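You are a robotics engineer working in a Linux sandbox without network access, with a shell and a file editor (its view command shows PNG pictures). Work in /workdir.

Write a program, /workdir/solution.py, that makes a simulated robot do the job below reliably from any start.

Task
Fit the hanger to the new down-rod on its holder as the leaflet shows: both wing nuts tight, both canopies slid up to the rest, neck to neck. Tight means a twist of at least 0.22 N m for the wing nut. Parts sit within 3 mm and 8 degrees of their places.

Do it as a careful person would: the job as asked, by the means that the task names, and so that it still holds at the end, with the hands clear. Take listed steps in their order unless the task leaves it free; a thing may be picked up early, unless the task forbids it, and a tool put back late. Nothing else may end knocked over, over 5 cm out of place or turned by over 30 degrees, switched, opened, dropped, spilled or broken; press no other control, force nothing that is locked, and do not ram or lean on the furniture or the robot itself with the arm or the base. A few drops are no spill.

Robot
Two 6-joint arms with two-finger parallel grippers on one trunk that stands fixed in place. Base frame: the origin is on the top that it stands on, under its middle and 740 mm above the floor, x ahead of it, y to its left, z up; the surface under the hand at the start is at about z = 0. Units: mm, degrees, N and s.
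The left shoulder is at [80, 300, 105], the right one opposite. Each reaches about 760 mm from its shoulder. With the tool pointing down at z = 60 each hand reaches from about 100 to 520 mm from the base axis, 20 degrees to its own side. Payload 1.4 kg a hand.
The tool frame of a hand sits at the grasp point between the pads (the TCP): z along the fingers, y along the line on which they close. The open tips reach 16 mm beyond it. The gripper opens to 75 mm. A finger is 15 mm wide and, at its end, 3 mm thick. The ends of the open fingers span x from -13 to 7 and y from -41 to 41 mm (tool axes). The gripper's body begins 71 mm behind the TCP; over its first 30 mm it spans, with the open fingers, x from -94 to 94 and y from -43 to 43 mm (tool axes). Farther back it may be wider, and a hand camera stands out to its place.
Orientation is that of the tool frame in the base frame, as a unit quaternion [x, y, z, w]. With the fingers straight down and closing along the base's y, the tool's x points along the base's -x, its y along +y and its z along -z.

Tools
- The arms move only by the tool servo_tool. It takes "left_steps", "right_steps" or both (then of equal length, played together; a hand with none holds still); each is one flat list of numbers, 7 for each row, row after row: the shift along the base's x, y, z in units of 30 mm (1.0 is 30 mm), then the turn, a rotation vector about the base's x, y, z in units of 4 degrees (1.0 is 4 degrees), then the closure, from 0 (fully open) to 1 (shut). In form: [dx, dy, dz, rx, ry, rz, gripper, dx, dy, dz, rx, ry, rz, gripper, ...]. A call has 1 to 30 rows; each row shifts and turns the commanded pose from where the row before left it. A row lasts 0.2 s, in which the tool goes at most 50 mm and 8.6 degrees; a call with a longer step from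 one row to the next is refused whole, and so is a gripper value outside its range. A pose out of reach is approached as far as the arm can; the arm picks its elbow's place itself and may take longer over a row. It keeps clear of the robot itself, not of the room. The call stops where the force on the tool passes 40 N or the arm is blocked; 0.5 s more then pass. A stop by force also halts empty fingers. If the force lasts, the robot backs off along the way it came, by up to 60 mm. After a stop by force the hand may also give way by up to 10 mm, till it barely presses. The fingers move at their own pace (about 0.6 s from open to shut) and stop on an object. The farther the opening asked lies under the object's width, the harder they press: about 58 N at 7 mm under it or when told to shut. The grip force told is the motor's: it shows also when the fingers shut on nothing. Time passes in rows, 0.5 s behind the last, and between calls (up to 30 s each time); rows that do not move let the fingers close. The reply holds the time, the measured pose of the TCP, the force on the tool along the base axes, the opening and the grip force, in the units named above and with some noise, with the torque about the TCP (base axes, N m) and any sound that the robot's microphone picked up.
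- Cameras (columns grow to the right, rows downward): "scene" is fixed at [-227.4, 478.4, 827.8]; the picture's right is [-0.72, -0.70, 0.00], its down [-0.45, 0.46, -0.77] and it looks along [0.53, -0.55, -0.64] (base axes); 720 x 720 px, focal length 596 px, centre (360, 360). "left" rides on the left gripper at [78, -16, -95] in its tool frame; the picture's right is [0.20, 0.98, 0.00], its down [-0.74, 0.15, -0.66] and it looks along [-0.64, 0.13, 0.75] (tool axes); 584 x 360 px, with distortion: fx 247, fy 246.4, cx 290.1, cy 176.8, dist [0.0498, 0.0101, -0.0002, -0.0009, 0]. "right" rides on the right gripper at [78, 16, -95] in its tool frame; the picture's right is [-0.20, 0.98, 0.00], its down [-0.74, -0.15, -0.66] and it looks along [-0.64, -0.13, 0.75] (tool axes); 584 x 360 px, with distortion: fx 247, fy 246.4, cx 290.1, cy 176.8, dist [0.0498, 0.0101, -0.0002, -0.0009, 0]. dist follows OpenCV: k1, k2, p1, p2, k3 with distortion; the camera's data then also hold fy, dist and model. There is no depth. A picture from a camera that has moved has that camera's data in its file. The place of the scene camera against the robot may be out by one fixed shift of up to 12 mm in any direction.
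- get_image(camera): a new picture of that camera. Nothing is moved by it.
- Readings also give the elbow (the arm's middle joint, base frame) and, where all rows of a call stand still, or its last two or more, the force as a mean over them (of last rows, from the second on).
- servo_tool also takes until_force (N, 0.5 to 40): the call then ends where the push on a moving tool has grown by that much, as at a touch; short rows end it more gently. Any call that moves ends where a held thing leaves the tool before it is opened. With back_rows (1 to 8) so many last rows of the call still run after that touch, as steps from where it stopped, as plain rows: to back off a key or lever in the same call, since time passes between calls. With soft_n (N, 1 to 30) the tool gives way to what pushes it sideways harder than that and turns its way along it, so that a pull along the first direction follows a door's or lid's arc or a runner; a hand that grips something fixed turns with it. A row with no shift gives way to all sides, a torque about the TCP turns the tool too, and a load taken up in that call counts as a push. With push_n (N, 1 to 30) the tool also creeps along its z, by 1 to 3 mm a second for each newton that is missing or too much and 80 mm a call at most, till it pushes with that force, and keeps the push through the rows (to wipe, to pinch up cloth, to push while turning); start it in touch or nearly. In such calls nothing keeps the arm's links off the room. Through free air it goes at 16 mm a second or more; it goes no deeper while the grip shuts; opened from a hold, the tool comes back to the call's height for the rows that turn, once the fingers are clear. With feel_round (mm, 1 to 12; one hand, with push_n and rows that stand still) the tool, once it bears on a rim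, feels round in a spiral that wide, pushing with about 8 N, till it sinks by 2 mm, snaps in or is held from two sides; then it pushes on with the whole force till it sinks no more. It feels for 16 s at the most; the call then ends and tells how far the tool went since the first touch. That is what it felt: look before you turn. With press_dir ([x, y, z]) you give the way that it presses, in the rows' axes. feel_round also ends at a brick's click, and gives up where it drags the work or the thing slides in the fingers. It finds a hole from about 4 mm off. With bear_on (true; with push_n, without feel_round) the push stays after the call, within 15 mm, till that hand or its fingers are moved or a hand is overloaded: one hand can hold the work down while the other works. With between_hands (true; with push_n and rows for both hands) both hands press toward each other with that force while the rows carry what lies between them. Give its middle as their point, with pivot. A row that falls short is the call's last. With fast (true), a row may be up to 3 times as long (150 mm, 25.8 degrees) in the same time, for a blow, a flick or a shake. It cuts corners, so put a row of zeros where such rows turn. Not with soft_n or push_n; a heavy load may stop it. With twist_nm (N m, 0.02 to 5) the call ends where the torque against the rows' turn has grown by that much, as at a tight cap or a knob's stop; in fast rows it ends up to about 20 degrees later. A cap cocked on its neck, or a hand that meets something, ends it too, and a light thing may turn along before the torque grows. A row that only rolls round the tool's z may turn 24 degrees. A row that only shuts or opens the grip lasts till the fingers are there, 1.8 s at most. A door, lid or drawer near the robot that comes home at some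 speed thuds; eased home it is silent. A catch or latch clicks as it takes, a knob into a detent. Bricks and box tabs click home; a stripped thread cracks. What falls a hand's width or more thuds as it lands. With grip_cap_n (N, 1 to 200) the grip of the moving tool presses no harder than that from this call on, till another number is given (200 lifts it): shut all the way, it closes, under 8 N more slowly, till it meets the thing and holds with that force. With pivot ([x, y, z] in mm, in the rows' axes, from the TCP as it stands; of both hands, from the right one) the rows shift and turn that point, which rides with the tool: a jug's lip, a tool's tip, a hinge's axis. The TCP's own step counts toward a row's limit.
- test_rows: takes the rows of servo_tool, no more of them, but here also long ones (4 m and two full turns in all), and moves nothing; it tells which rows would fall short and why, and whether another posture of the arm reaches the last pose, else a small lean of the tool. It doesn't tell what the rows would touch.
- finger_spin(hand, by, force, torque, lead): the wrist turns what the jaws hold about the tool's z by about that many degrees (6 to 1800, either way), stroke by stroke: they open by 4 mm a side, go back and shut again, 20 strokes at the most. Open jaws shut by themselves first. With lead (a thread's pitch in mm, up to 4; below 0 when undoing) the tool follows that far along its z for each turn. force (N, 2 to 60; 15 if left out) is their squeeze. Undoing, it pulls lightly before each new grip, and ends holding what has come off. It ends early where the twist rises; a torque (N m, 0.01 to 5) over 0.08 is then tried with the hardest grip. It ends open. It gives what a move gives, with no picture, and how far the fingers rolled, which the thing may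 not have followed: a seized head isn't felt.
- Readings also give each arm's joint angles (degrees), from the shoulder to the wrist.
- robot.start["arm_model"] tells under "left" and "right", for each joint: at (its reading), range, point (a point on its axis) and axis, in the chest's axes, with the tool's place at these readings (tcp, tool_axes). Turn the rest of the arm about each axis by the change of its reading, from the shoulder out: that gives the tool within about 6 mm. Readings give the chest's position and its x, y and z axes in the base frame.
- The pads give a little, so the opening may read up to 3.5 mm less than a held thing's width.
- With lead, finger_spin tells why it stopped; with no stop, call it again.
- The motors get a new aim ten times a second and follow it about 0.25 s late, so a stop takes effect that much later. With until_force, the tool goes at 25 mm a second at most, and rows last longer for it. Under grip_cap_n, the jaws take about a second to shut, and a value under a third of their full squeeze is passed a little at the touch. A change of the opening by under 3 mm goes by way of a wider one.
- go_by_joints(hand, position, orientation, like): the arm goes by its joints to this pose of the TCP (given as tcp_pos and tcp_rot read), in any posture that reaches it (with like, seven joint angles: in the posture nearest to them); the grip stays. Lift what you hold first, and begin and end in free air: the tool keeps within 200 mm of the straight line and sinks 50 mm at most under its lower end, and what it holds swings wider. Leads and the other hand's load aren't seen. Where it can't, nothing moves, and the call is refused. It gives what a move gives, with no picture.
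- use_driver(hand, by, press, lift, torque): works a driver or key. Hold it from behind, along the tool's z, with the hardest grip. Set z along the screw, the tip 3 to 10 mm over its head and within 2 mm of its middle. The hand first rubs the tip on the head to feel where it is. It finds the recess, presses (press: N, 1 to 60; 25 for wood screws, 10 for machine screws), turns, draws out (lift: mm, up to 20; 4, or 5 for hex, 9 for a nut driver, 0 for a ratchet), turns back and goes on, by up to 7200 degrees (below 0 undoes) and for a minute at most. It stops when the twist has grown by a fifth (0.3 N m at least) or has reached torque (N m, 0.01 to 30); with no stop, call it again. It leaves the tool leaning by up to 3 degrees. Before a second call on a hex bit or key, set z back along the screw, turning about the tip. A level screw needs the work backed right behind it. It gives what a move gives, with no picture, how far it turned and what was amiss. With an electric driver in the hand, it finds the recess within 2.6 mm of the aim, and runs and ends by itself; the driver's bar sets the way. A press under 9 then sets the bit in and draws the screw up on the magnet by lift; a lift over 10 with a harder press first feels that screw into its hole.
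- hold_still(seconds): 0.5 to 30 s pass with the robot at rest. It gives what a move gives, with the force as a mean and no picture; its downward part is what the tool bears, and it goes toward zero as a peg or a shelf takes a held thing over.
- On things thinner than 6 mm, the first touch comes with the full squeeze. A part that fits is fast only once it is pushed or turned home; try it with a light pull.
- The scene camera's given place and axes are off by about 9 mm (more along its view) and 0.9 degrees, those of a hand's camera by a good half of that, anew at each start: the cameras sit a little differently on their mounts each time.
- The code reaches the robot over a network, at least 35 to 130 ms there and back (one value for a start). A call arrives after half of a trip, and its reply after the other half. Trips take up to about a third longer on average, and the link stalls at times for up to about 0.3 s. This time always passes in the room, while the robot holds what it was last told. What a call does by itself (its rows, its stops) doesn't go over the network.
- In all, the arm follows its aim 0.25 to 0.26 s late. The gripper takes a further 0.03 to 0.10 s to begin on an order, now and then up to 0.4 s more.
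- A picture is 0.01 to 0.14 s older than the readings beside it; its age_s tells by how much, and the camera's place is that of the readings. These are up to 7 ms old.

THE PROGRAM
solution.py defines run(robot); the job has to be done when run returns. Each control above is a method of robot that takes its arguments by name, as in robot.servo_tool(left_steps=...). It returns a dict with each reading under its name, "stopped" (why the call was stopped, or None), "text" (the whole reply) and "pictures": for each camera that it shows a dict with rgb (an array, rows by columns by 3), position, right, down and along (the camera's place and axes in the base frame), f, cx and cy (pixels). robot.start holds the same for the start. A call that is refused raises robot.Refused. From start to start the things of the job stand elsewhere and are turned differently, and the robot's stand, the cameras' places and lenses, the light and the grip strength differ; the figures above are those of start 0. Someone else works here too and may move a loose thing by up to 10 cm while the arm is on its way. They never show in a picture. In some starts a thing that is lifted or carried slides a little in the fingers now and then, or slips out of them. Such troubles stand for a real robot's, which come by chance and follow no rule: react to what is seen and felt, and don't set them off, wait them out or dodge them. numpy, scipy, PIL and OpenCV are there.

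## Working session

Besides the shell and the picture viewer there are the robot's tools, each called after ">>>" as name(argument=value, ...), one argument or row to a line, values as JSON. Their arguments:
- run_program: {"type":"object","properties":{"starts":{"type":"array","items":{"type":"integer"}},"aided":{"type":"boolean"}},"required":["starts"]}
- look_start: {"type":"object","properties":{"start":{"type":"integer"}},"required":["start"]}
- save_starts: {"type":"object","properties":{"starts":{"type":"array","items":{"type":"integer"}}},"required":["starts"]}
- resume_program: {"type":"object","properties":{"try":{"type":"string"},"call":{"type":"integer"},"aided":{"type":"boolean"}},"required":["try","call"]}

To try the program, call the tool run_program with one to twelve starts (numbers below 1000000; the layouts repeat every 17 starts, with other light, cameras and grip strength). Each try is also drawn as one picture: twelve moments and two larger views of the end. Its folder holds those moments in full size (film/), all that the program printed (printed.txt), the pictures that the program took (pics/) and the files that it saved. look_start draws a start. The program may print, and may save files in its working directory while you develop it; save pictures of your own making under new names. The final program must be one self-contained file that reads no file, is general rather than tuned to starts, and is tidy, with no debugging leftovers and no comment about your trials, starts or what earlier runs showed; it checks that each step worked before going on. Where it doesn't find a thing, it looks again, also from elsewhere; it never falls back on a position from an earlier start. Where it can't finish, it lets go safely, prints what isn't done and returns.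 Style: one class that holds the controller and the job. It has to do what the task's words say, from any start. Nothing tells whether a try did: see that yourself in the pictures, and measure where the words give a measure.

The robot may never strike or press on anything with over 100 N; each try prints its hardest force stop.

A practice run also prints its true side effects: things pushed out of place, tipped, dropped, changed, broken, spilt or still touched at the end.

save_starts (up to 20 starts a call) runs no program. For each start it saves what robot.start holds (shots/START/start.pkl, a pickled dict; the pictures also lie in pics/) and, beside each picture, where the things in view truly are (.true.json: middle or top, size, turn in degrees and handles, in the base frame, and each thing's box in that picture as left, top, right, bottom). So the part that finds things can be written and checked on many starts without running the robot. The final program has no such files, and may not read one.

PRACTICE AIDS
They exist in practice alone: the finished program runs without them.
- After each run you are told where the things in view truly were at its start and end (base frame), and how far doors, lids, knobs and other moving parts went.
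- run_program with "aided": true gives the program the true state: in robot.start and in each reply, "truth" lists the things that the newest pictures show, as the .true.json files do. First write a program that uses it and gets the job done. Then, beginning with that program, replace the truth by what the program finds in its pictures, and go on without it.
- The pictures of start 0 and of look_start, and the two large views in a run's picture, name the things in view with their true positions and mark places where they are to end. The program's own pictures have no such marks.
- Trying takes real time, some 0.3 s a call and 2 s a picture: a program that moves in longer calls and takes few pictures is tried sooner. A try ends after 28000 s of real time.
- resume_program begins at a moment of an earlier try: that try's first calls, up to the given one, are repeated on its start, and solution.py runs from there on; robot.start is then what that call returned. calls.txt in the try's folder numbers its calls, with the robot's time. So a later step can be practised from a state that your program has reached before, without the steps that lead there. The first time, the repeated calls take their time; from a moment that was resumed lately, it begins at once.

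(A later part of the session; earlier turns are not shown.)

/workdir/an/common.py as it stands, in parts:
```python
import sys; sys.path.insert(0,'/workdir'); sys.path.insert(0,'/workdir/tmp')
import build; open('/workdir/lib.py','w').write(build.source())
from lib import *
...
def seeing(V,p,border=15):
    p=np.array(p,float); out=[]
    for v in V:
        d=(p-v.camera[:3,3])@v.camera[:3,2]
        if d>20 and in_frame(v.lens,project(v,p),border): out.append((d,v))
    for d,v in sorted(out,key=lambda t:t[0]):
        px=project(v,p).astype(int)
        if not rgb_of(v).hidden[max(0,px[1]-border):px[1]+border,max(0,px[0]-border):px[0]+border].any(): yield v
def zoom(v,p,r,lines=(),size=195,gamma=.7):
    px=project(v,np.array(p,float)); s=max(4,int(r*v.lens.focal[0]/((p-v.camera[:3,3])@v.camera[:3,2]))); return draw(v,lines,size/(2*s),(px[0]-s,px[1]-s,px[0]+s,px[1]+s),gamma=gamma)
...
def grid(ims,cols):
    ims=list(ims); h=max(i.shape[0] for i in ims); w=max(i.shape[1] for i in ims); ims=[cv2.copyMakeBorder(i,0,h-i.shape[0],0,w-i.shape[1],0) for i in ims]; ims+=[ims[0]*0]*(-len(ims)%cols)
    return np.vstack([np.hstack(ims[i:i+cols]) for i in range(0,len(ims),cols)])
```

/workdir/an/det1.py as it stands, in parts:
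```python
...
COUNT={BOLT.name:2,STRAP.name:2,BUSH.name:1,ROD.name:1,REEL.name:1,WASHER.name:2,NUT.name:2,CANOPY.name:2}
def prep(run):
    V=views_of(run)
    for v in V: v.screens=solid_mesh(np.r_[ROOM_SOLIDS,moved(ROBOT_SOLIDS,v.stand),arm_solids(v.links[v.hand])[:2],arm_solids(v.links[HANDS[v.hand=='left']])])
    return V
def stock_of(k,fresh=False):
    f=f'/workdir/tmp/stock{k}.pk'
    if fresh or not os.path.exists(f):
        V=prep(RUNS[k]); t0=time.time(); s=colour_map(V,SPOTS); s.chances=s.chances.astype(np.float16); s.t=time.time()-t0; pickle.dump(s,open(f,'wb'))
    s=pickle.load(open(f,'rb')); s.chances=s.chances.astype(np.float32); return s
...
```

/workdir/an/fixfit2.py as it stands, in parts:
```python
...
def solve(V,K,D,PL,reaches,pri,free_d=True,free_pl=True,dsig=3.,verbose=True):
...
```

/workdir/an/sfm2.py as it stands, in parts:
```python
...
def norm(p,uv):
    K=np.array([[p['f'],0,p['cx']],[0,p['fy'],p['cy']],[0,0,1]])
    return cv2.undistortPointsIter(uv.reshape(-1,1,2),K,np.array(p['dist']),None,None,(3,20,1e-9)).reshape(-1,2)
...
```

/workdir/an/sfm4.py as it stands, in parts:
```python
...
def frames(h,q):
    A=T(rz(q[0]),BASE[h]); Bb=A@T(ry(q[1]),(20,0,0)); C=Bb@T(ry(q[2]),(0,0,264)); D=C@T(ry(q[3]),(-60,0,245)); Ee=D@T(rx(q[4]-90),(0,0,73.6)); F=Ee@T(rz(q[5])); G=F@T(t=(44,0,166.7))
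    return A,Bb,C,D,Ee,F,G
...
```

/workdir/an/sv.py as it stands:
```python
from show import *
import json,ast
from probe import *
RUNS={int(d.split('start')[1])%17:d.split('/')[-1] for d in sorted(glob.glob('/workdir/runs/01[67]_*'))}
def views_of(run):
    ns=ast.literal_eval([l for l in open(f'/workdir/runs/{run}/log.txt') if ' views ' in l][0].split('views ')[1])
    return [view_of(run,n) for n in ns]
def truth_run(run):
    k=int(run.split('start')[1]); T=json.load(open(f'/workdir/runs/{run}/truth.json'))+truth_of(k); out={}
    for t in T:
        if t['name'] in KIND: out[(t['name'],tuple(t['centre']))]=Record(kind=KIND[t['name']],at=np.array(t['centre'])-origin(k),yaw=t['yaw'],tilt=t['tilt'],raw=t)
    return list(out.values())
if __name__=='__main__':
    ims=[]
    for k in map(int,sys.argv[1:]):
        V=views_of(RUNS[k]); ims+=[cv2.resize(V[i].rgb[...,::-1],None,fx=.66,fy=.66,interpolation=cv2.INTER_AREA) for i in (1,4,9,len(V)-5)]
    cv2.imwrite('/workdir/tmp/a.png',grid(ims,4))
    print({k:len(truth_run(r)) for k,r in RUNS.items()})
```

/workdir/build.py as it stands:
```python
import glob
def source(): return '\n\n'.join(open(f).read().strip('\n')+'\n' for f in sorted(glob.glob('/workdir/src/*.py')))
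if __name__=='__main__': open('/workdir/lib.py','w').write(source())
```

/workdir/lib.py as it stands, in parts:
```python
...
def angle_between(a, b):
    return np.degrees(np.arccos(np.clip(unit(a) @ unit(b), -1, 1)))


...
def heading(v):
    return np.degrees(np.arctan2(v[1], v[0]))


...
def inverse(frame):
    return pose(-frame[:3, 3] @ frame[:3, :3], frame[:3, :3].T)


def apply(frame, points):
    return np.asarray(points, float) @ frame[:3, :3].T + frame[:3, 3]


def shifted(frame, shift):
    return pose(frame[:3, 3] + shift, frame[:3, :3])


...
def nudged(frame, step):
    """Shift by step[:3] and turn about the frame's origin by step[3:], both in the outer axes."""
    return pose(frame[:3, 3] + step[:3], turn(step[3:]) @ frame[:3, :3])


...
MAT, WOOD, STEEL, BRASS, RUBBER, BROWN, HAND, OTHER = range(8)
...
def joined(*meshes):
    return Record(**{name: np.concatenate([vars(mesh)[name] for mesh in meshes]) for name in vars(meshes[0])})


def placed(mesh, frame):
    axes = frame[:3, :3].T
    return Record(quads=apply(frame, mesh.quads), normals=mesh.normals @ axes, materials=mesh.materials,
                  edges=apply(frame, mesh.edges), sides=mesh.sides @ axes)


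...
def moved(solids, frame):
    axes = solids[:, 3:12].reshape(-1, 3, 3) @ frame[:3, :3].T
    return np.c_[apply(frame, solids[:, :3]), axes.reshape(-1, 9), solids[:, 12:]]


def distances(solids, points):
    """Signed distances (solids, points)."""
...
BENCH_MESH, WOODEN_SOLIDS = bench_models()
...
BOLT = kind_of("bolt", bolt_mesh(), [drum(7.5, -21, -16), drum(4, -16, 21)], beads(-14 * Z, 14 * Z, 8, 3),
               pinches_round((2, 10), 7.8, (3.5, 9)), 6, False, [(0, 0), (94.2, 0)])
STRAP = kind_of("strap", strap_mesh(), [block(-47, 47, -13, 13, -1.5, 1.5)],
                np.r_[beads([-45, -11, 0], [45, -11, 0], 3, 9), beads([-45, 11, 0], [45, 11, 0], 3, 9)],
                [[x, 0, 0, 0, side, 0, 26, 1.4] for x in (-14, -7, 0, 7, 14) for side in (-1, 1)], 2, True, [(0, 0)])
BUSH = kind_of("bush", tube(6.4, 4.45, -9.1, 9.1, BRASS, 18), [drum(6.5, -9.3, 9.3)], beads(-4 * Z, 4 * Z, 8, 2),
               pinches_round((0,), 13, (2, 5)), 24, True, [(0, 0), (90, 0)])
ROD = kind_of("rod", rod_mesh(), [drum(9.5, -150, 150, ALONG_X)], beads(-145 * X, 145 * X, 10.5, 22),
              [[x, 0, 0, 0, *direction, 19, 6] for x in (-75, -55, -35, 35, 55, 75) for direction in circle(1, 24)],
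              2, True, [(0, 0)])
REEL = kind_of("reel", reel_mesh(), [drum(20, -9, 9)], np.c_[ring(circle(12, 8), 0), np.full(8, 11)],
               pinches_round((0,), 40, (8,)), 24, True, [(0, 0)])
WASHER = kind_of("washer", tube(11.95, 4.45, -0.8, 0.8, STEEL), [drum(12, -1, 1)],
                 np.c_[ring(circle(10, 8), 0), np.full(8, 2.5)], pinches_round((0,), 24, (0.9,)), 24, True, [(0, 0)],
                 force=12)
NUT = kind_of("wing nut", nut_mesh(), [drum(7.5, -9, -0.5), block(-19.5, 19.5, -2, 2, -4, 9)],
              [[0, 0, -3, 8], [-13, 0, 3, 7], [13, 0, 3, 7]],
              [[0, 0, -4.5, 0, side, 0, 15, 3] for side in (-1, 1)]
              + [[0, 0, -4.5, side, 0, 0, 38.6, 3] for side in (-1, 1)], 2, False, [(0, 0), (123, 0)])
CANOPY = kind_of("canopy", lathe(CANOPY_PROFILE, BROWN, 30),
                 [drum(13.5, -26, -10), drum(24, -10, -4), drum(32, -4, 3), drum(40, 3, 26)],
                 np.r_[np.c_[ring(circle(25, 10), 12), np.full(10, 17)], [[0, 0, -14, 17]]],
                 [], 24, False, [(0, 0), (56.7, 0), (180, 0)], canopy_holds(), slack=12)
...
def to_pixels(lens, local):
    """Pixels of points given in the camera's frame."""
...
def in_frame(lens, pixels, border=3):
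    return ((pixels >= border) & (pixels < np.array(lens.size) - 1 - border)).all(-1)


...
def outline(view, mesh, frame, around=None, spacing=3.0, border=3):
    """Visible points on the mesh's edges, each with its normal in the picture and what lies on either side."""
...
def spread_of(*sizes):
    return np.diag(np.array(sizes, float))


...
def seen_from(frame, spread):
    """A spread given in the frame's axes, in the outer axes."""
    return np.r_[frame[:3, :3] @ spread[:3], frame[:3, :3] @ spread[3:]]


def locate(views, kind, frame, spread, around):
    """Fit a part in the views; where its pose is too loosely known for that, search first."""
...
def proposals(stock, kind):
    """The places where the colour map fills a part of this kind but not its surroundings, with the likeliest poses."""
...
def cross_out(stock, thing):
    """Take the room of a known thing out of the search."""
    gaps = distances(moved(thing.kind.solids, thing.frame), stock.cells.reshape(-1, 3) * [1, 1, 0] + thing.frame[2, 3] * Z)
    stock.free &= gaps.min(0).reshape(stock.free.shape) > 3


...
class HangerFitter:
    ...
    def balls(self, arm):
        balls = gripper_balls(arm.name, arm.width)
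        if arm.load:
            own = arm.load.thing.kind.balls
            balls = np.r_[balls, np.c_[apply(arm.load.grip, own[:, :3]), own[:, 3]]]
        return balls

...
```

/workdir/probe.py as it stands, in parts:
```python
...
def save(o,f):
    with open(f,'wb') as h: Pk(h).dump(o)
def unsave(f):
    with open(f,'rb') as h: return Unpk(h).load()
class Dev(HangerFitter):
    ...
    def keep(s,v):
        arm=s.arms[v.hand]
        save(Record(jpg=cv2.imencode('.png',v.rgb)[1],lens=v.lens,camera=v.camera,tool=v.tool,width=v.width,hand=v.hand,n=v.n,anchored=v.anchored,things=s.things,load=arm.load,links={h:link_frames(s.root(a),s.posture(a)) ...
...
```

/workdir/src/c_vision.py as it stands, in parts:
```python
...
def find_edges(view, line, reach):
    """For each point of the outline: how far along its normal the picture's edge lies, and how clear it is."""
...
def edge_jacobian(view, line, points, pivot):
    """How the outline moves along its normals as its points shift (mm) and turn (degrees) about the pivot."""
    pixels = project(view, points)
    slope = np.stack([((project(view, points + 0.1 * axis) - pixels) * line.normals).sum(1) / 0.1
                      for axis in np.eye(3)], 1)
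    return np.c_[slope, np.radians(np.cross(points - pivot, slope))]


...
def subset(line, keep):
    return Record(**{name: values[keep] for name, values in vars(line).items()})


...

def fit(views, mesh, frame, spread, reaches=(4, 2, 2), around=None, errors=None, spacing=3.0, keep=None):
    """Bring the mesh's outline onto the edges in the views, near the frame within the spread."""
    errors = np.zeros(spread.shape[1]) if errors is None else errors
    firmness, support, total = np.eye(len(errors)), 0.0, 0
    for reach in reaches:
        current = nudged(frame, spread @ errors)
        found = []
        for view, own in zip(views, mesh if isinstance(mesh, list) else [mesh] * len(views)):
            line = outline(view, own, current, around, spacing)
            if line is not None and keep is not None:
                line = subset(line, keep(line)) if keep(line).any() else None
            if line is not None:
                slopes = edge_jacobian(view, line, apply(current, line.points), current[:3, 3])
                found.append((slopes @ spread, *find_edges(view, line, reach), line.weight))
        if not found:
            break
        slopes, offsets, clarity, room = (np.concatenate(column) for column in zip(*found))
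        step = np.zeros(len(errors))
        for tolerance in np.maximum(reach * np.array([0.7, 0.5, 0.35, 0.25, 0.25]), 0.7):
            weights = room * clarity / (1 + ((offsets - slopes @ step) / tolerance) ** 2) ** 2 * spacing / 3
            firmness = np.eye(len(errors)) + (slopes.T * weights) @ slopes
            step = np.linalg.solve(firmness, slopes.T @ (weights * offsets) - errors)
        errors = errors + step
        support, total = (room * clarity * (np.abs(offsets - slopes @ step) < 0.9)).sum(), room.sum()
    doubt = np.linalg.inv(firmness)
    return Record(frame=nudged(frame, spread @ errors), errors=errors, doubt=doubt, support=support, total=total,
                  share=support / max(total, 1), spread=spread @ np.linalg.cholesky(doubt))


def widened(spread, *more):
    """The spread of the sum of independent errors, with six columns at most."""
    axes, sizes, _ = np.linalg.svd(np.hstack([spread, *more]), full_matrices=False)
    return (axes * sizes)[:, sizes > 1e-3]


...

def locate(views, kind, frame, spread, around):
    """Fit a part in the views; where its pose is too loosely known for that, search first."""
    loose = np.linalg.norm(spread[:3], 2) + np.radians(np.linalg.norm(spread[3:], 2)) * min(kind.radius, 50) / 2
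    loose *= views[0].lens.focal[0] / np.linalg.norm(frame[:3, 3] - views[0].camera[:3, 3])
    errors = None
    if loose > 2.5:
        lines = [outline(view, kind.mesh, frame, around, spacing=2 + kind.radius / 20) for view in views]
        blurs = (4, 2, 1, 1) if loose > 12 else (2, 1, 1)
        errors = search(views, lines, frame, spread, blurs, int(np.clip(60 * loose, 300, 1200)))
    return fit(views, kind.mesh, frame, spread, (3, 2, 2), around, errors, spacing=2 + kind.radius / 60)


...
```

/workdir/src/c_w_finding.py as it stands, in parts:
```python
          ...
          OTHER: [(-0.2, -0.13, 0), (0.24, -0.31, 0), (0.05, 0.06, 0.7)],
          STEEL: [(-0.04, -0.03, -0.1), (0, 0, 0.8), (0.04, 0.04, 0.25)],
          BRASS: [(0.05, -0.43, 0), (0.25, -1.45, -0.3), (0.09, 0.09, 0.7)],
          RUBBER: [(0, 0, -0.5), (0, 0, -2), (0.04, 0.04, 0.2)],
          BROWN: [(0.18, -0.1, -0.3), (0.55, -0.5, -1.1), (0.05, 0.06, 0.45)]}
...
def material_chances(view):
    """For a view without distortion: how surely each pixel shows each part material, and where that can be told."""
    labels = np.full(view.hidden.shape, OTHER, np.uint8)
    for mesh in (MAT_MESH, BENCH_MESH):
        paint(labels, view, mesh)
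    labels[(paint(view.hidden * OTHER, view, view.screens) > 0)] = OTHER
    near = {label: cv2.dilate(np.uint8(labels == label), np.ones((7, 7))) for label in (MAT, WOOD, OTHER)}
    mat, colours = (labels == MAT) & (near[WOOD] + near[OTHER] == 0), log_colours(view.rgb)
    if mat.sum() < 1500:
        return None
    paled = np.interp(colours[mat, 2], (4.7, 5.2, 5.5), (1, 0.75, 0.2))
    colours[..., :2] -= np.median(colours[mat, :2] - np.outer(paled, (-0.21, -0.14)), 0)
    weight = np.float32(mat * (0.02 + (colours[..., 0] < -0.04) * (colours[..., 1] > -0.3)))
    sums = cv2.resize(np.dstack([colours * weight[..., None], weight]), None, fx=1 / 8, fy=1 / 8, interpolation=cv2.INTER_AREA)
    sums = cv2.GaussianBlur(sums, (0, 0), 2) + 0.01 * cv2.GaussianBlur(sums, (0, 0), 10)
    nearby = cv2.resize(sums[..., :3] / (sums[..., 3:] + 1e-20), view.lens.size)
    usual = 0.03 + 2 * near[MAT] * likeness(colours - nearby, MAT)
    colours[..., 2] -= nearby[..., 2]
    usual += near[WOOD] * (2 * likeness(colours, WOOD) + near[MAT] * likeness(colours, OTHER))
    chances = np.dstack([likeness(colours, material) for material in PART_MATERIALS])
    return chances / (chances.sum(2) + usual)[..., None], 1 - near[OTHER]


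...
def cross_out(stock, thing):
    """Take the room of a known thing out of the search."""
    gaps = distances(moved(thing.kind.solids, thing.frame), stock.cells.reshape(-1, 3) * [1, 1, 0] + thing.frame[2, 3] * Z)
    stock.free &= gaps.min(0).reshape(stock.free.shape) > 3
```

View /workdir/tmp/a.png

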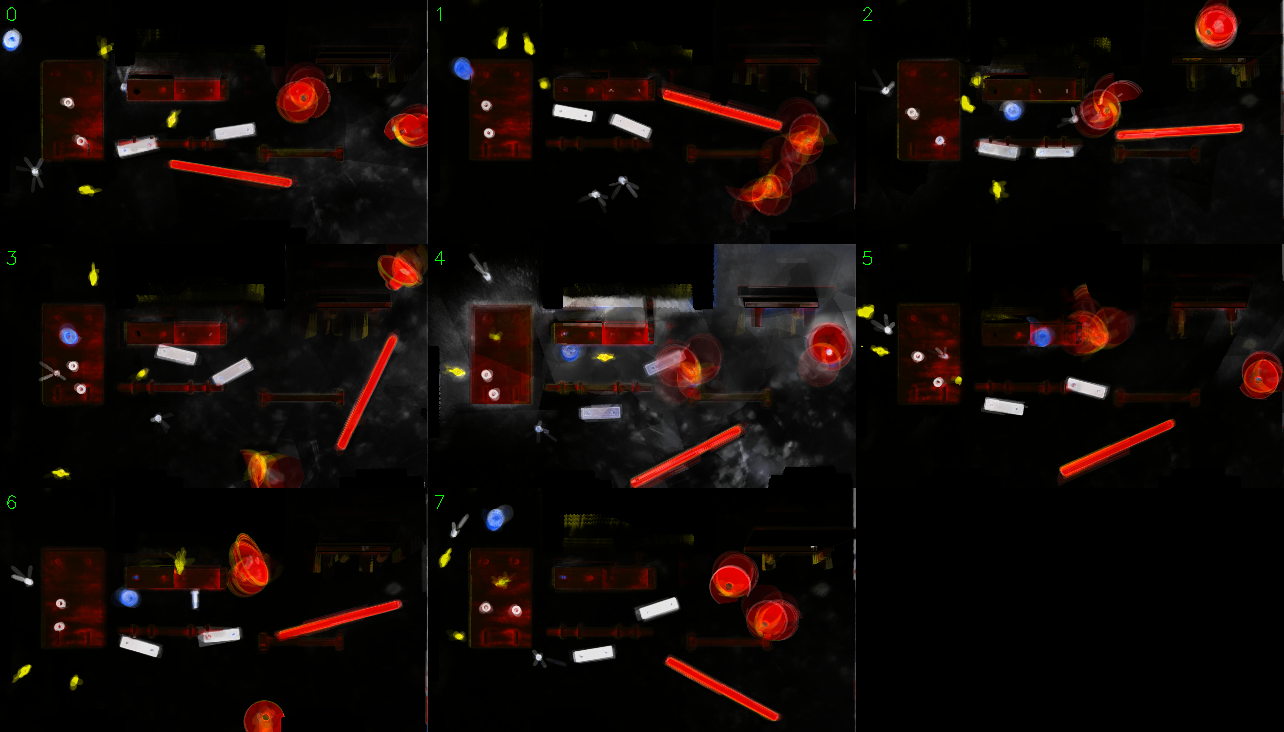

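```bash
cd /workdir && python - <<'EOF'
p='an/common.py'; s=open(p).read()
s=s.replace("import build; open('/workdir/lib.py','w').write(build.source())","import build; build.write()")
open(p,'w').write(s)
open('build.py','w').write('''import glob,os
def source(): return '\\n\\n'.join(open(f).read().strip('\\n')+'\\n' for f in sorted(glob.glob('/workdir/src/*.py')))
def write():
    if open('/workdir/lib.py').read()!=source():
        t=f'/workdir/tmp/lib{os.getpid()}.py'; open(t,'w').write(source()); os.replace(t,'/workdir/lib.py')
if __name__=='__main__': write()
''')
EOF
cat >> src/c_w_finding.py <<'EOF'


def views_on(views, kind, frame, around, count=3):
    """The views that show most of a part at this pose, the nearest first."""
    merits = []
    for view in views:
        local = apply(inverse(view.camera), frame[:3, 3])
        near = local[2] > 40 and np.linalg.norm(local) < 520 and in_frame(view.lens, to_pixels(view.lens, local), -20)
        line = outline(view, kind.mesh, frame, around) if near else None
        merits.append(0 if line is None else len(line.points) * (local[2] / np.linalg.norm(local)) / np.linalg.norm(local))
    return [views[k] for k in np.argsort(merits)[::-1][:count] if merits[k] > 0.3 * max(merits)]


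def identify(views, kind, proposal, around):
    """The best fit of the part's edges near the proposed poses, resting flat or leaning on something."""
    views, fits = views_on(views, kind, proposal.frames[0], around), []
    yaw = min(8, 250 / kind.radius)
    for number, (frame, score) in enumerate(zip(proposal.frames, proposal.scores)):
        if views and score > 0.6 * proposal.score and max([found.share for found in fits], default=0) < 0.75:
            fits.append(locate(views, kind, frame, spread_of(3, 3, 0.5, 0.5, 0.5, yaw * (1 + bool(number))), around))
            fits[-1].leaning, fits[-1].merit = False, fits[-1].support * fits[-1].share * (0.85 if number else 1)
    frame = proposal.frames[0]
    near = distances(WOODEN_SOLIDS, apply(frame, kind.balls[:, :3]) + 0.5 * Z) < kind.balls[:, 3] + 4
    for lift in (0, 5) if fits and near.any() else ():
        if max(found.share for found in fits) < 0.75:
            spread = seen_from(frame, spread_of(3, 3, 4, 18, min(14, 350 / kind.radius), yaw))
            fits.append(locate(views, kind, shifted(frame, lift * Z), spread, around))
            fits[-1] = locate(views, kind, fits[-1].frame, spread / 3, around)
            fits[-1].leaning, fits[-1].merit = True, fits[-1].support * fits[-1].share * 0.8
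    return max(fits, key=lambda found: found.merit, default=None)
EOF
cat > an/det2.py <<'EOF'
from det1 import *
def find(V,s,log):
    things=[]
    for kind in (ROD,CANOPY,STRAP,REEL,WASHER,BOLT,NUT,BUSH):
        want=COUNT[kind.name]; doubtful=[]; got=0
        for n,p in enumerate(islice(proposals(s,kind),want+4)):
            around=joined(BENCH_MESH,*[placed(t.kind.mesh,t.frame) for t in things])
            f=identify(V,kind,p,around)
            if f is None: continue
            t=Record(kind=kind,frame=f.frame,f=f,score=p.score); log.append(t); t.ok=False
            if f.share>0.5: things.append(t); cross_out(s,t); got+=1; t.ok=True
            else: doubtful.append(t)
            if got==want: break
        for t in sorted(doubtful,key=lambda t:-t.f.share*t.score):
            if got<want and all(np.linalg.norm(t.frame[:3,3]-o.frame[:3,3])>15 for o in things): things.append(t); cross_out(s,t); t.ok=True; got+=1
    return things
if __name__=='__main__':
  for k in map(int,[a for a in sys.argv[1:] if a.isdigit()]):
    s=stock_of(k,'fresh' in sys.argv); V=prep(RUNS[k]); T=truth_run(RUNS[k]); t0=time.time(); log=[]; things=find(V,s,log); o=[]; sh=[]
    for t in log:
        q=min((q for q in T if q.kind is t.kind),key=lambda q:np.linalg.norm(q.at-t.frame[:3,3])); e=np.linalg.norm(q.at-t.frame[:3,3])
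        tilt=angle_between(t.frame[:3,2],Z); tt=abs(q.tilt-90) if t.kind is CANOPY and q.tilt==90 else q.tilt
        bad=t.ok and (e>3 or (abs(tilt-tt)>5 and t.kind is not CANOPY) or t.f.leaning or tt>1)
        if t.ok: sh.append(t.f.share)
        if bad or not t.ok: o.append(f'{t.kind.name[:4]}{"" if t.ok else "(rej)"} c{t.score:.2f} s{t.f.share:.2f} e{e:.1f} tilt {tilt:.0f}/{tt}{"L" if t.f.leaning else ""}')
    print(k,round(time.time()-t0),len(things),f'sh {min(sh):.2f} {np.median(sh):.2f}',' | '.join(o),flush=True); save(things,f'/workdir/tmp/found{k}.pk')
EOF
cd an && python ../build.py && (python det2.py 0 1 2 3 4 5 6 7 > ../tmp/o1.txt & python det2.py 8 9 10 11 12 13 14 15 16 fresh > ../tmp/o2.txt; wait; cat ../tmp/o1.txt ../tmp/o2.txt)
```

```text
0 10 13 sh 0.53 0.84 
1 18 13 sh 0.48 0.69 reel c0.57 s0.48 e1.3 tilt 13/14L | reel(rej) c0.33 s0.46 e0.8 tilt 13/14L | reel(rej) c0.13 s0.47 e0.7 tilt 14/14L | reel(rej) c0.13 s0.18 e6.5 tilt 0/14 | reel(rej) c0.08 s0.47 e0.9 tilt 13/14L
2 13 13 sh 0.60 0.69 stra c0.50 s0.67 e1.2 tilt 39/39L | stra c0.49 s0.90 e0.4 tilt 1/0L | wash c0.37 s0.70 e1.2 tilt 22/22L | wing c0.75 s0.68 e0.8 tilt 123/123
3 14 13 sh 0.55 0.74 cano c0.47 s0.73 e1.6 tilt 58/103 | stra c0.58 s0.78 e0.7 tilt 0/3
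4 15 13 sh 0.19 0.70 stra(rej) c0.38 s0.08 e207.4 tilt 0/0 | stra(rej) c0.34 s0.12 e227.4 tilt 0/0 | stra(rej) c0.32 s0.13 e187.4 tilt 0/0 | stra c0.32 s0.19 e261.2 tilt 0/0 | stra(rej) c0.32 s0.15 e151.4 tilt 0/0 | bolt(rej) c0.26 s0.07 e294.1 tilt 94/0 | bolt(rej) c0.26 s0.06 e435.8 tilt 94/0 | bolt(rej) c0.24 s0.13 e370.7 tilt 94/0 | bolt(rej) c0.23 s0.13 e304.3 tilt 94/0
5 19 13 sh 0.46 0.63 stra c0.72 s0.79 e0.9 tilt 1/3 | bolt(rej) c0.37 s0.19 e24.6 tilt 94/0 | bolt(rej) c0.34 s0.29 e23.9 tilt 94/0 | bolt(rej) c0.28 s0.14 e30.3 tilt 94/0 | bolt(rej) c0.26 s0.37 e310.2 tilt 94/0
6 17 13 sh 0.51 0.78 cano(rej) c0.47 s0.13 e23.7 tilt 0/53 | cano c0.39 s0.66 e0.7 tilt 58/53 | stra c0.56 s0.92 e0.6 tilt 9/9L | wash c0.65 s0.54 e434.9 tilt 0/22 | bolt(rej) c0.56 s0.43 e2.0 tilt 94/94 | wing(rej) c0.50 s0.13 e125.5 tilt 0/0 | wing c0.45 s0.79 e1.0 tilt 1/0L
7 17 13 sh 0.47 0.74 reel(rej) c0.17 s0.48 e1.4 tilt 0/0 | reel(rej) c0.16 s0.48 e1.5 tilt 0/0 | reel(rej) c0.16 s0.47 e1.2 tilt 0/0 | reel(rej) c0.06 s0.48 e1.1 tilt 0/0 | bolt(rej) c0.41 s0.48 e1.4 tilt 0/0 | bolt(rej) c0.29 s0.12 e27.0 tilt 94/0 | wing(rej) c0.48 s0.14 e171.5 tilt 0/0
8 11 13 sh 0.57 0.77 cano c0.51 s0.75 e1.4 tilt 58/53 | stra c0.69 s0.80 e1.7 tilt 0/3
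9 16 13 sh 0.51 0.67 cano c0.45 s0.51 e2.7 tilt 57/35
10 12 13 sh 0.69 0.75 rod c0.71 s0.93 e3.3 tilt 0/0 | cano(rej) c0.44 s0.20 e35.5 tilt 57/53 | cano c0.41 s0.75 e1.0 tilt 58/53
11 15 13 sh 0.51 0.70 
12 19 13 sh 0.51 0.69 cano(rej) c0.46 s0.14 e25.0 tilt 57/35 | cano(rej) c0.38 s0.13 e18.1 tilt 57/35 | cano c0.28 s0.68 e2.2 tilt 57/35 | stra c0.76 s0.88 e0.7 tilt 0/3
13 13 13 sh 0.49 0.78 stra c0.50 s0.89 e0.3 tilt 0/0L | bolt(rej) c0.34 s0.23 e22.6 tilt 94/0 | bolt(rej) c0.34 s0.22 e23.5 tilt 94/0 | bolt(rej) c0.33 s0.23 e22.4 tilt 94/0 | bolt(rej) c0.29 s0.21 e27.1 tilt 94/0
14 40 13 sh 0.16 0.58 cano(rej) c0.28 s0.32 e22.0 tilt 57/0 | cano(rej) c0.28 s0.12 e424.5 tilt 56/0 | cano(rej) c0.26 s0.47 e24.9 tilt 57/0 | cano(rej) c0.24 s0.08 e398.0 tilt 57/0 | stra c0.38 s0.16 e161.0 tilt 0/0 | stra(rej) c0.30 s0.12 e150.4 tilt 0/0 | stra(rej) c0.27 s0.19 e169.0 tilt 0/0 | stra(rej) c0.22 s0.04 e142.1 tilt 0/0 | stra(rej) c0.19 s0.26 e45.3 tilt 0/0 | reel c0.23 s0.72 e0.5 tilt 13/12L | wash(rej) c0.30 s0.19 e109.7 tilt 0/0 | wash c0.27 s0.23 e210.6 tilt 0/0 | wash(rej) c0.22 s0.05 e291.9 tilt 0/0 | wash(rej) c0.18 s0.00 e803.4 tilt 0/0 | wash(rej) c0.17 s0.14 e321.8 tilt 0/0 | bolt(rej) c0.32 s0.15 e21.6 tilt 94/0 | wing(rej) c0.37 s0.21 e47.5 tilt 18/0L | wing(rej) c0.23 s0.45 e0.9 tilt 0/0 | bush c0.51 s0.64 e1.0 tilt 2/0L
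15 19 13 sh 0.43 0.76 stra c0.52 s0.77 e1.4 tilt 34/33L | reel(rej) c0.23 s0.44 e2.0 tilt 0/0 | reel(rej) c0.15 s0.43 e2.8 tilt 0/0 | reel(rej) c0.12 s0.44 e2.0 tilt 0/0 | reel(rej) c0.08 s0.43 e2.5 tilt 0/0 | wing(rej) c0.54 s0.25 e3.9 tilt 0/0 | wing(rej) c0.26 s0.30 e6.4 tilt 123/0 | wing(rej) c0.26 s0.26 e63.2 tilt 0/0 | bush(rej) c0.56 s0.21 e199.5 tilt 0/0 | bush(rej) c0.39 s0.29 e66.7 tilt 90/0 | bush(rej) c0.37 s0.20 e197.8 tilt 0/0 | bush(rej) c0.34 s0.28 e73.6 tilt 90/0
16 18 13 sh 0.43 0.72 rod c0.52 s0.80 e26.8 tilt 37/1L | cano(rej) c0.31 s0.10 e21.3 tilt 57/0 | cano(rej) c0.28 s0.16 e21.9 tilt 57/0 | cano(rej) c0.26 s0.14 e361.0 tilt 57/0 | cano(rej) c0.24 s0.09 e346.2 tilt 57/0
```

```bash
cd /workdir && cat > an/det3.py <<'EOF'
from det1 import *
# zooms on given places: k:x,y,z
ims=[]
for a in sys.argv[1:]:
    k,p=a.split(':'); k=int(k); V=views_of(RUNS[k]); T=truth_run(RUNS[k]); things=unsave(f'/workdir/tmp/found{k}.pk')
    P=[t.at for t in T if t.kind.name.startswith(p) and min(np.linalg.norm(t.at-o.frame[:3,3]) for o in things if o.kind is t.kind)>3] if p.isalpha() else [np.array(eval(p),float)]
    if p[0]=='X' : P=[o.frame[:3,3] for o in things if min(np.linalg.norm(t.at-o.frame[:3,3]) for t in T if o.kind is t.kind)>5]
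    for q in P:
        row=[zoom(v,q,60,size=220,gamma=1) for v in islice(seeing(V,q,5),5)]; ims+=row+[np.zeros((220,220,3),np.uint8)]*(5-len(row)); print(k,q)
cv2.imwrite('/workdir/tmp/a.png',grid(ims,5))
EOF
cd an && python det3.py 4:strap 14:strap 14:washer 6:X 15:100,143,9
```

```text
4 [ -74. -247.    2.]
14 [-155. -145.   12.]
14 [-138.  179.    9.]
6 [-144.48 -239.2     0.86]
15 [100. 143.   9.]
```

View /workdir/tmp/a.png

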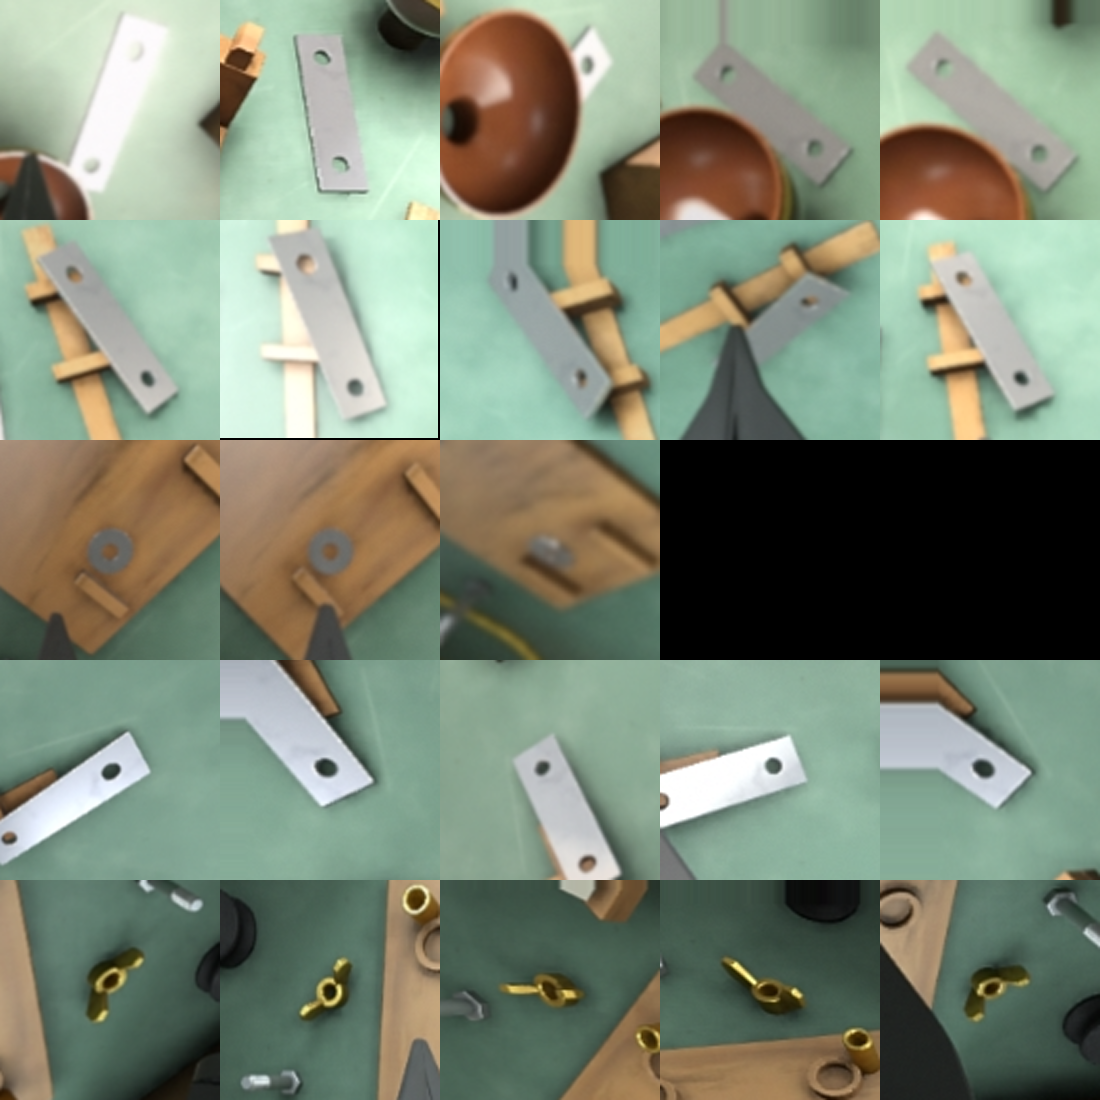

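```bash
cd /workdir && python - <<'EOF'
p='src/c_w_finding.py'; s=open(p).read()
s=s.replace("STEEL: [(-0.04, -0.03, -0.1), (0, 0, 0.8), (0.04, 0.04, 0.25)]","STEEL: [(0, 0, -0.3), (0, 0, 0.8), (0.055, 0.05, 0.25)]")
s=s.replace("RUBBER: [(0, 0, -0.5), (0, 0, -2), (0.04, 0.04, 0.2)]","RUBBER: [(0, 0, -0.5), (0, 0, -2), (0.055, 0.05, 0.2)]")
s=s.replace("return chances / (chances.sum(2) + usual)[..., None], 1 - near[OTHER]","return chances / (chances + usual[..., None]), 1 - near[OTHER]")
old=s[s.index("    gaps = distances(moved(thing.kind.solids, thing.frame), stock"):s.index("\n\ndef views_on")]
s=s.replace(old,'''    cells = stock.cells.reshape(-1, 3)
    near = np.flatnonzero(np.linalg.norm(cells - thing.frame[:3, 3], axis=1) < thing.kind.radius + 30)
    for height in range(2, 40, 6):
        gaps = distances(moved(thing.kind.solids, thing.frame), cells[near] * [1, 1, 0] + height * Z).min(0)
        stock.free.flat[near[gaps < 3]] = False
''')
old=s[s.index("def identify("):]
s=s.replace(old,'''def identify(views, kind, proposal, around):
    """The best fit of the part's edges near the proposed poses, resting flat or leaning on something."""
    views, fits = views_on(views, kind, proposal.frames[0], around, 3 + int(kind.radius / 45)), []
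    shift, yaw = 2.2 + kind.corners.max(0) / 12, min(8, 300 / kind.radius)
    tries = [(frame, False, 0.85 if number else 1.0) for number, frame in enumerate(proposal.frames)
             if proposal.scores[number] > 0.6 * proposal.score]
    balls = apply(proposal.frames[0], kind.balls[:, :3]) + 0.5 * Z
    if (distances(WOODEN_SOLIDS, balls) < kind.balls[:, 3] + 4).any():
        tries += [(shifted(proposal.frames[0], lift * Z), True, 0.8) for lift in (0, 5)]
    for frame, leaning, trust in tries if views else ():
        if leaning:
            spread = seen_from(frame, spread_of(*shift[:2], 4, 18, min(14, 350 / kind.radius), yaw))
            frame, spread = locate(views, kind, frame, spread, around, 1).frame, spread / 3
        else:
            spread = np.c_[seen_from(frame, spread_of(*shift, 0, 0, 0))[:, :3] * [[1], [1], [0.15], [1], [1], [1]],
                           spread_of(0, 0, 0, 0.5, 0.5, yaw / trust ** 4)[:, 3:]]
        fits.append(locate(views, kind, frame, spread, around, 1))
        fits[-1].leaning, fits[-1].merit = leaning, trust * fits[-1].support * fits[-1].share
        if fits[-1].share > 0.8:
            break
    return max(fits, key=lambda found: found.merit, default=None)
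''')
open(p,'w').write(s)

p='src/c_vision.py'; s=open(p).read()
old=s[s.index("def fit(views"):s.index("def widened(")]
new='''def fit(views, mesh, frame, spread, reaches=(4, 2, 2), around=None, errors=None, spacing=3.0, keep=None, drift=0.0):
    """Bring the mesh's outline onto the edges in the views, near the frame within the spread.

    Each view's camera may stand off its given place by about drift.
    """
    own = spread.shape[1]
    errors = np.r_[np.zeros(own) if errors is None else errors, np.zeros(3 * len(views))]
    firmness, support, total = np.eye(len(errors)), 0.0, 0
    for reach in reaches:
        current, found = nudged(frame, spread @ errors[:own]), []
        for k, view in enumerate(views):
            drifts = drift * np.eye(3, len(errors), own + 3 * k)
            view = Record(**{**vars(view), "camera": shifted(view.camera, -drifts @ errors)})
            line = outline(view, mesh[k] if isinstance(mesh, list) else mesh, current, around, spacing)
            if line is not None and keep is not None:
                line = subset(line, keep(line)) if keep(line).any() else None
            if line is not None:
                slopes = edge_jacobian(view, line, apply(current, line.points), current[:3, 3])
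                slopes = slopes @ spread @ np.eye(own, len(errors)) + slopes[:, :3] @ drifts
                found.append((slopes, *find_edges(view, line, reach), line.weight))
        if not found:
            break
        slopes, offsets, clarity, room = (np.concatenate(column) for column in zip(*found))
        step = np.zeros(len(errors))
        for tolerance in np.maximum(reach * np.array([0.7, 0.5, 0.35, 0.25, 0.25]), 0.7):
            weights = room * clarity / (1 + ((offsets - slopes @ step) / tolerance) ** 2) ** 2 * spacing / 3
            firmness = np.eye(len(errors)) + (slopes.T * weights) @ slopes
            step = np.linalg.solve(firmness, slopes.T @ (weights * offsets) - errors)
        errors = errors + step
        support, total = (room * clarity * (np.abs(offsets - slopes @ step) < 0.9)).sum(), room.sum()
    errors, doubt = errors[:own], np.linalg.inv(firmness)[:own, :own]
    return Record(frame=nudged(frame, spread @ errors), errors=errors, doubt=doubt, support=support, total=total,
                  share=support / max(total, 1), spread=spread @ np.linalg.cholesky(doubt))


'''
s=s.replace(old,new)
s=s.replace("def locate(views, kind, frame, spread, around):","def locate(views, kind, frame, spread, around, drift=0.0):")
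s=s.replace("return fit(views, kind.mesh, frame, spread, (3, 2, 2), around, errors, spacing=2 + kind.radius / 60)","return fit(views, kind.mesh, frame, spread, (3, 2, 2), around, errors, 2 + kind.radius / 60, drift=drift)")
open(p,'w').write(s)
EOF
cd an && python ../build.py && (python det2.py 0 1 2 3 4 5 6 7 fresh > ../tmp/o1.txt & python det2.py 8 9 10 11 12 13 14 15 16 fresh > ../tmp/o2.txt; wait; cat ../tmp/o1.txt ../tmp/o2.txt)
```

```text
0 10 13 sh 0.62 0.86 
1 20 13 sh 0.48 0.76 reel c0.66 s0.48 e2.0 tilt 13/14L | reel(rej) c0.40 s0.47 e1.7 tilt 13/14L | reel(rej) c0.18 s0.47 e1.1 tilt 13/14L | reel(rej) c0.15 s0.24 e6.4 tilt 0/14 | reel(rej) c0.11 s0.46 e1.4 tilt 13/14L
2 13 13 sh 0.60 0.71 stra c0.60 s0.93 e1.0 tilt 1/0L | stra c0.53 s0.69 e0.8 tilt 40/39L | wash c0.49 s0.71 e0.6 tilt 23/22L | wing c0.75 s0.71 e0.7 tilt 123/123
3 19 13 sh 0.54 0.75 cano c0.50 s0.75 e1.9 tilt 58/103 | stra c0.78 s0.75 e1.7 tilt 1/3
4 17 13 sh 0.49 0.74 stra(rej) c0.40 s0.10 e218.2 tilt 0/0 | stra(rej) c0.38 s0.49 e0.8 tilt 0/0 | stra(rej) c0.38 s0.26 e247.2 tilt 0/0 | stra(rej) c0.35 s0.06 e193.7 tilt 0/0 | bolt(rej) c0.43 s0.32 e227.1 tilt 94/0
5 18 13 sh 0.55 0.72 stra c0.80 s0.94 e2.3 tilt 1/3
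6 21 13 sh 0.39 0.83 cano(rej) c0.47 s0.12 e12.4 tilt 56/53 | cano c0.40 s0.69 e0.9 tilt 58/53 | stra c0.62 s0.91 e0.4 tilt 9/9L | wash c0.52 s0.98 e1.3 tilt 21/22L | bolt c0.67 s0.39 e0.3 tilt 94/94 | bolt(rej) c0.42 s0.26 e23.3 tilt 94/0 | bolt(rej) c0.35 s0.45 e0.7 tilt 94/94 | bolt(rej) c0.32 s0.09 e21.4 tilt 94/0 | bolt(rej) c0.29 s0.44 e0.6 tilt 94/94 | wing(rej) c0.51 s0.16 e127.8 tilt 123/0 | wing c0.45 s0.83 e2.6 tilt 0/0L
7 18 13 sh 0.51 0.73 reel(rej) c0.62 s0.47 e1.2 tilt 0/0 | wing(rej) c0.48 s0.14 e171.9 tilt 0/0
8 15 13 sh 0.59 0.80 cano c0.53 s0.73 e1.2 tilt 58/53 | stra c0.77 s0.89 e2.6 tilt 1/3
9 19 13 sh 0.55 0.70 cano c0.47 s0.55 e4.7 tilt 56/35L
10 14 13 sh 0.70 0.80 cano(rej) c0.44 s0.23 e35.6 tilt 57/53 | cano c0.42 s0.77 e1.1 tilt 58/53
11 16 13 sh 0.51 0.68 
12 21 13 sh 0.51 0.74 cano(rej) c0.47 s0.14 e12.8 tilt 180/35 | cano(rej) c0.41 s0.15 e23.9 tilt 0/35 | cano c0.29 s0.74 e2.2 tilt 58/35 | stra c0.80 s0.93 e1.6 tilt 1/3
13 14 13 sh 0.57 0.86 stra c0.53 s0.95 e0.7 tilt 0/0L
14 30 13 sh 0.51 0.68 stra c0.54 s0.51 e1.9 tilt 21/21L | reel c0.38 s0.72 e0.9 tilt 13/12L | wing(rej) c0.36 s0.23 e47.1 tilt 23/0L | wing(rej) c0.22 s0.44 e0.9 tilt 0/0
15 17 13 sh 0.52 0.82 stra c0.59 s0.82 e0.5 tilt 34/33L | wing(rej) c0.54 s0.33 e3.4 tilt 0/0 | wing c0.27 s0.61 e3.8 tilt 0/0 | bush(rej) c0.56 s0.29 e198.3 tilt 0/0 | bush(rej) c0.41 s0.44 e59.5 tilt 90/0 | bush(rej) c0.37 s0.23 e197.3 tilt 0/0
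16 18 13 sh 0.46 0.78 rod c0.54 s0.83 e18.6 tilt 0/1 | cano(rej) c0.32 s0.45 e1.9 tilt 0/0 | cano(rej) c0.28 s0.47 e1.6 tilt 0/0 | cano(rej) c0.27 s0.20 e363.8 tilt 57/0 | cano(rej) c0.24 s0.06 e330.4 tilt 57/0
```

```bash
cd /workdir && cat > an/det4.py <<'EOF'
from det1 import *
ims=[]
for a in sys.argv[1:]:
    k,p,r=a.split(':'); k=int(k); V=views_of(RUNS[k]); T=truth_run(RUNS[k]); things=unsave(f'/workdir/tmp/found{k}.pk')
    t=max((o for o in things if o.kind.name.startswith(p)),key=lambda o:min(np.linalg.norm(t.at-o.frame[:3,3]) for t in T if o.kind is t.kind))
    W=views_on(V,t.kind,t.frame,BENCH_MESH,5); print(k,t.frame[:3,3],heading(t.frame[:3,0]),[(q.at,q.yaw) for q in T if q.kind is t.kind],[(v.n,v.anchored) for v in W])
    row=[zoom(v,t.frame[:3,3],float(r),[outline(v,t.kind.mesh,t.frame,BENCH_MESH)],size=300,gamma=.8) for v in W]; ims+=row+[np.zeros((220,220,3),np.uint8)]*(5-len(row))
cv2.imwrite('/workdir/tmp/a.png',grid(ims,5))
EOF
cd an && python det4.py 15:wing:30 16:rod:190 9:can:60
```

```text
15 [102.21 146.08   8.36] 46.06170699455969 [(array([100., 143.,   9.]), 50.0), (array([ 62., 299.,   9.]), 170.0)] [(47, True), (44, False), (36, True), (22, True), (20, True)]
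16 [-267.85 -382.24   10.11] 160.983842755729 [(array([-285., -375.,   11.]), -19.0)] [(62, True), (82, True), (22, True), (55, True), (80, True)]
9 [ 118.82 -504.52   22.86] -32.458311929362225 [(array([ 119., -501.,   26.]), -145.0), (array([ -67., -528.,   26.]), -108.0)] [(73, False), (86, True), (75, True)]
```

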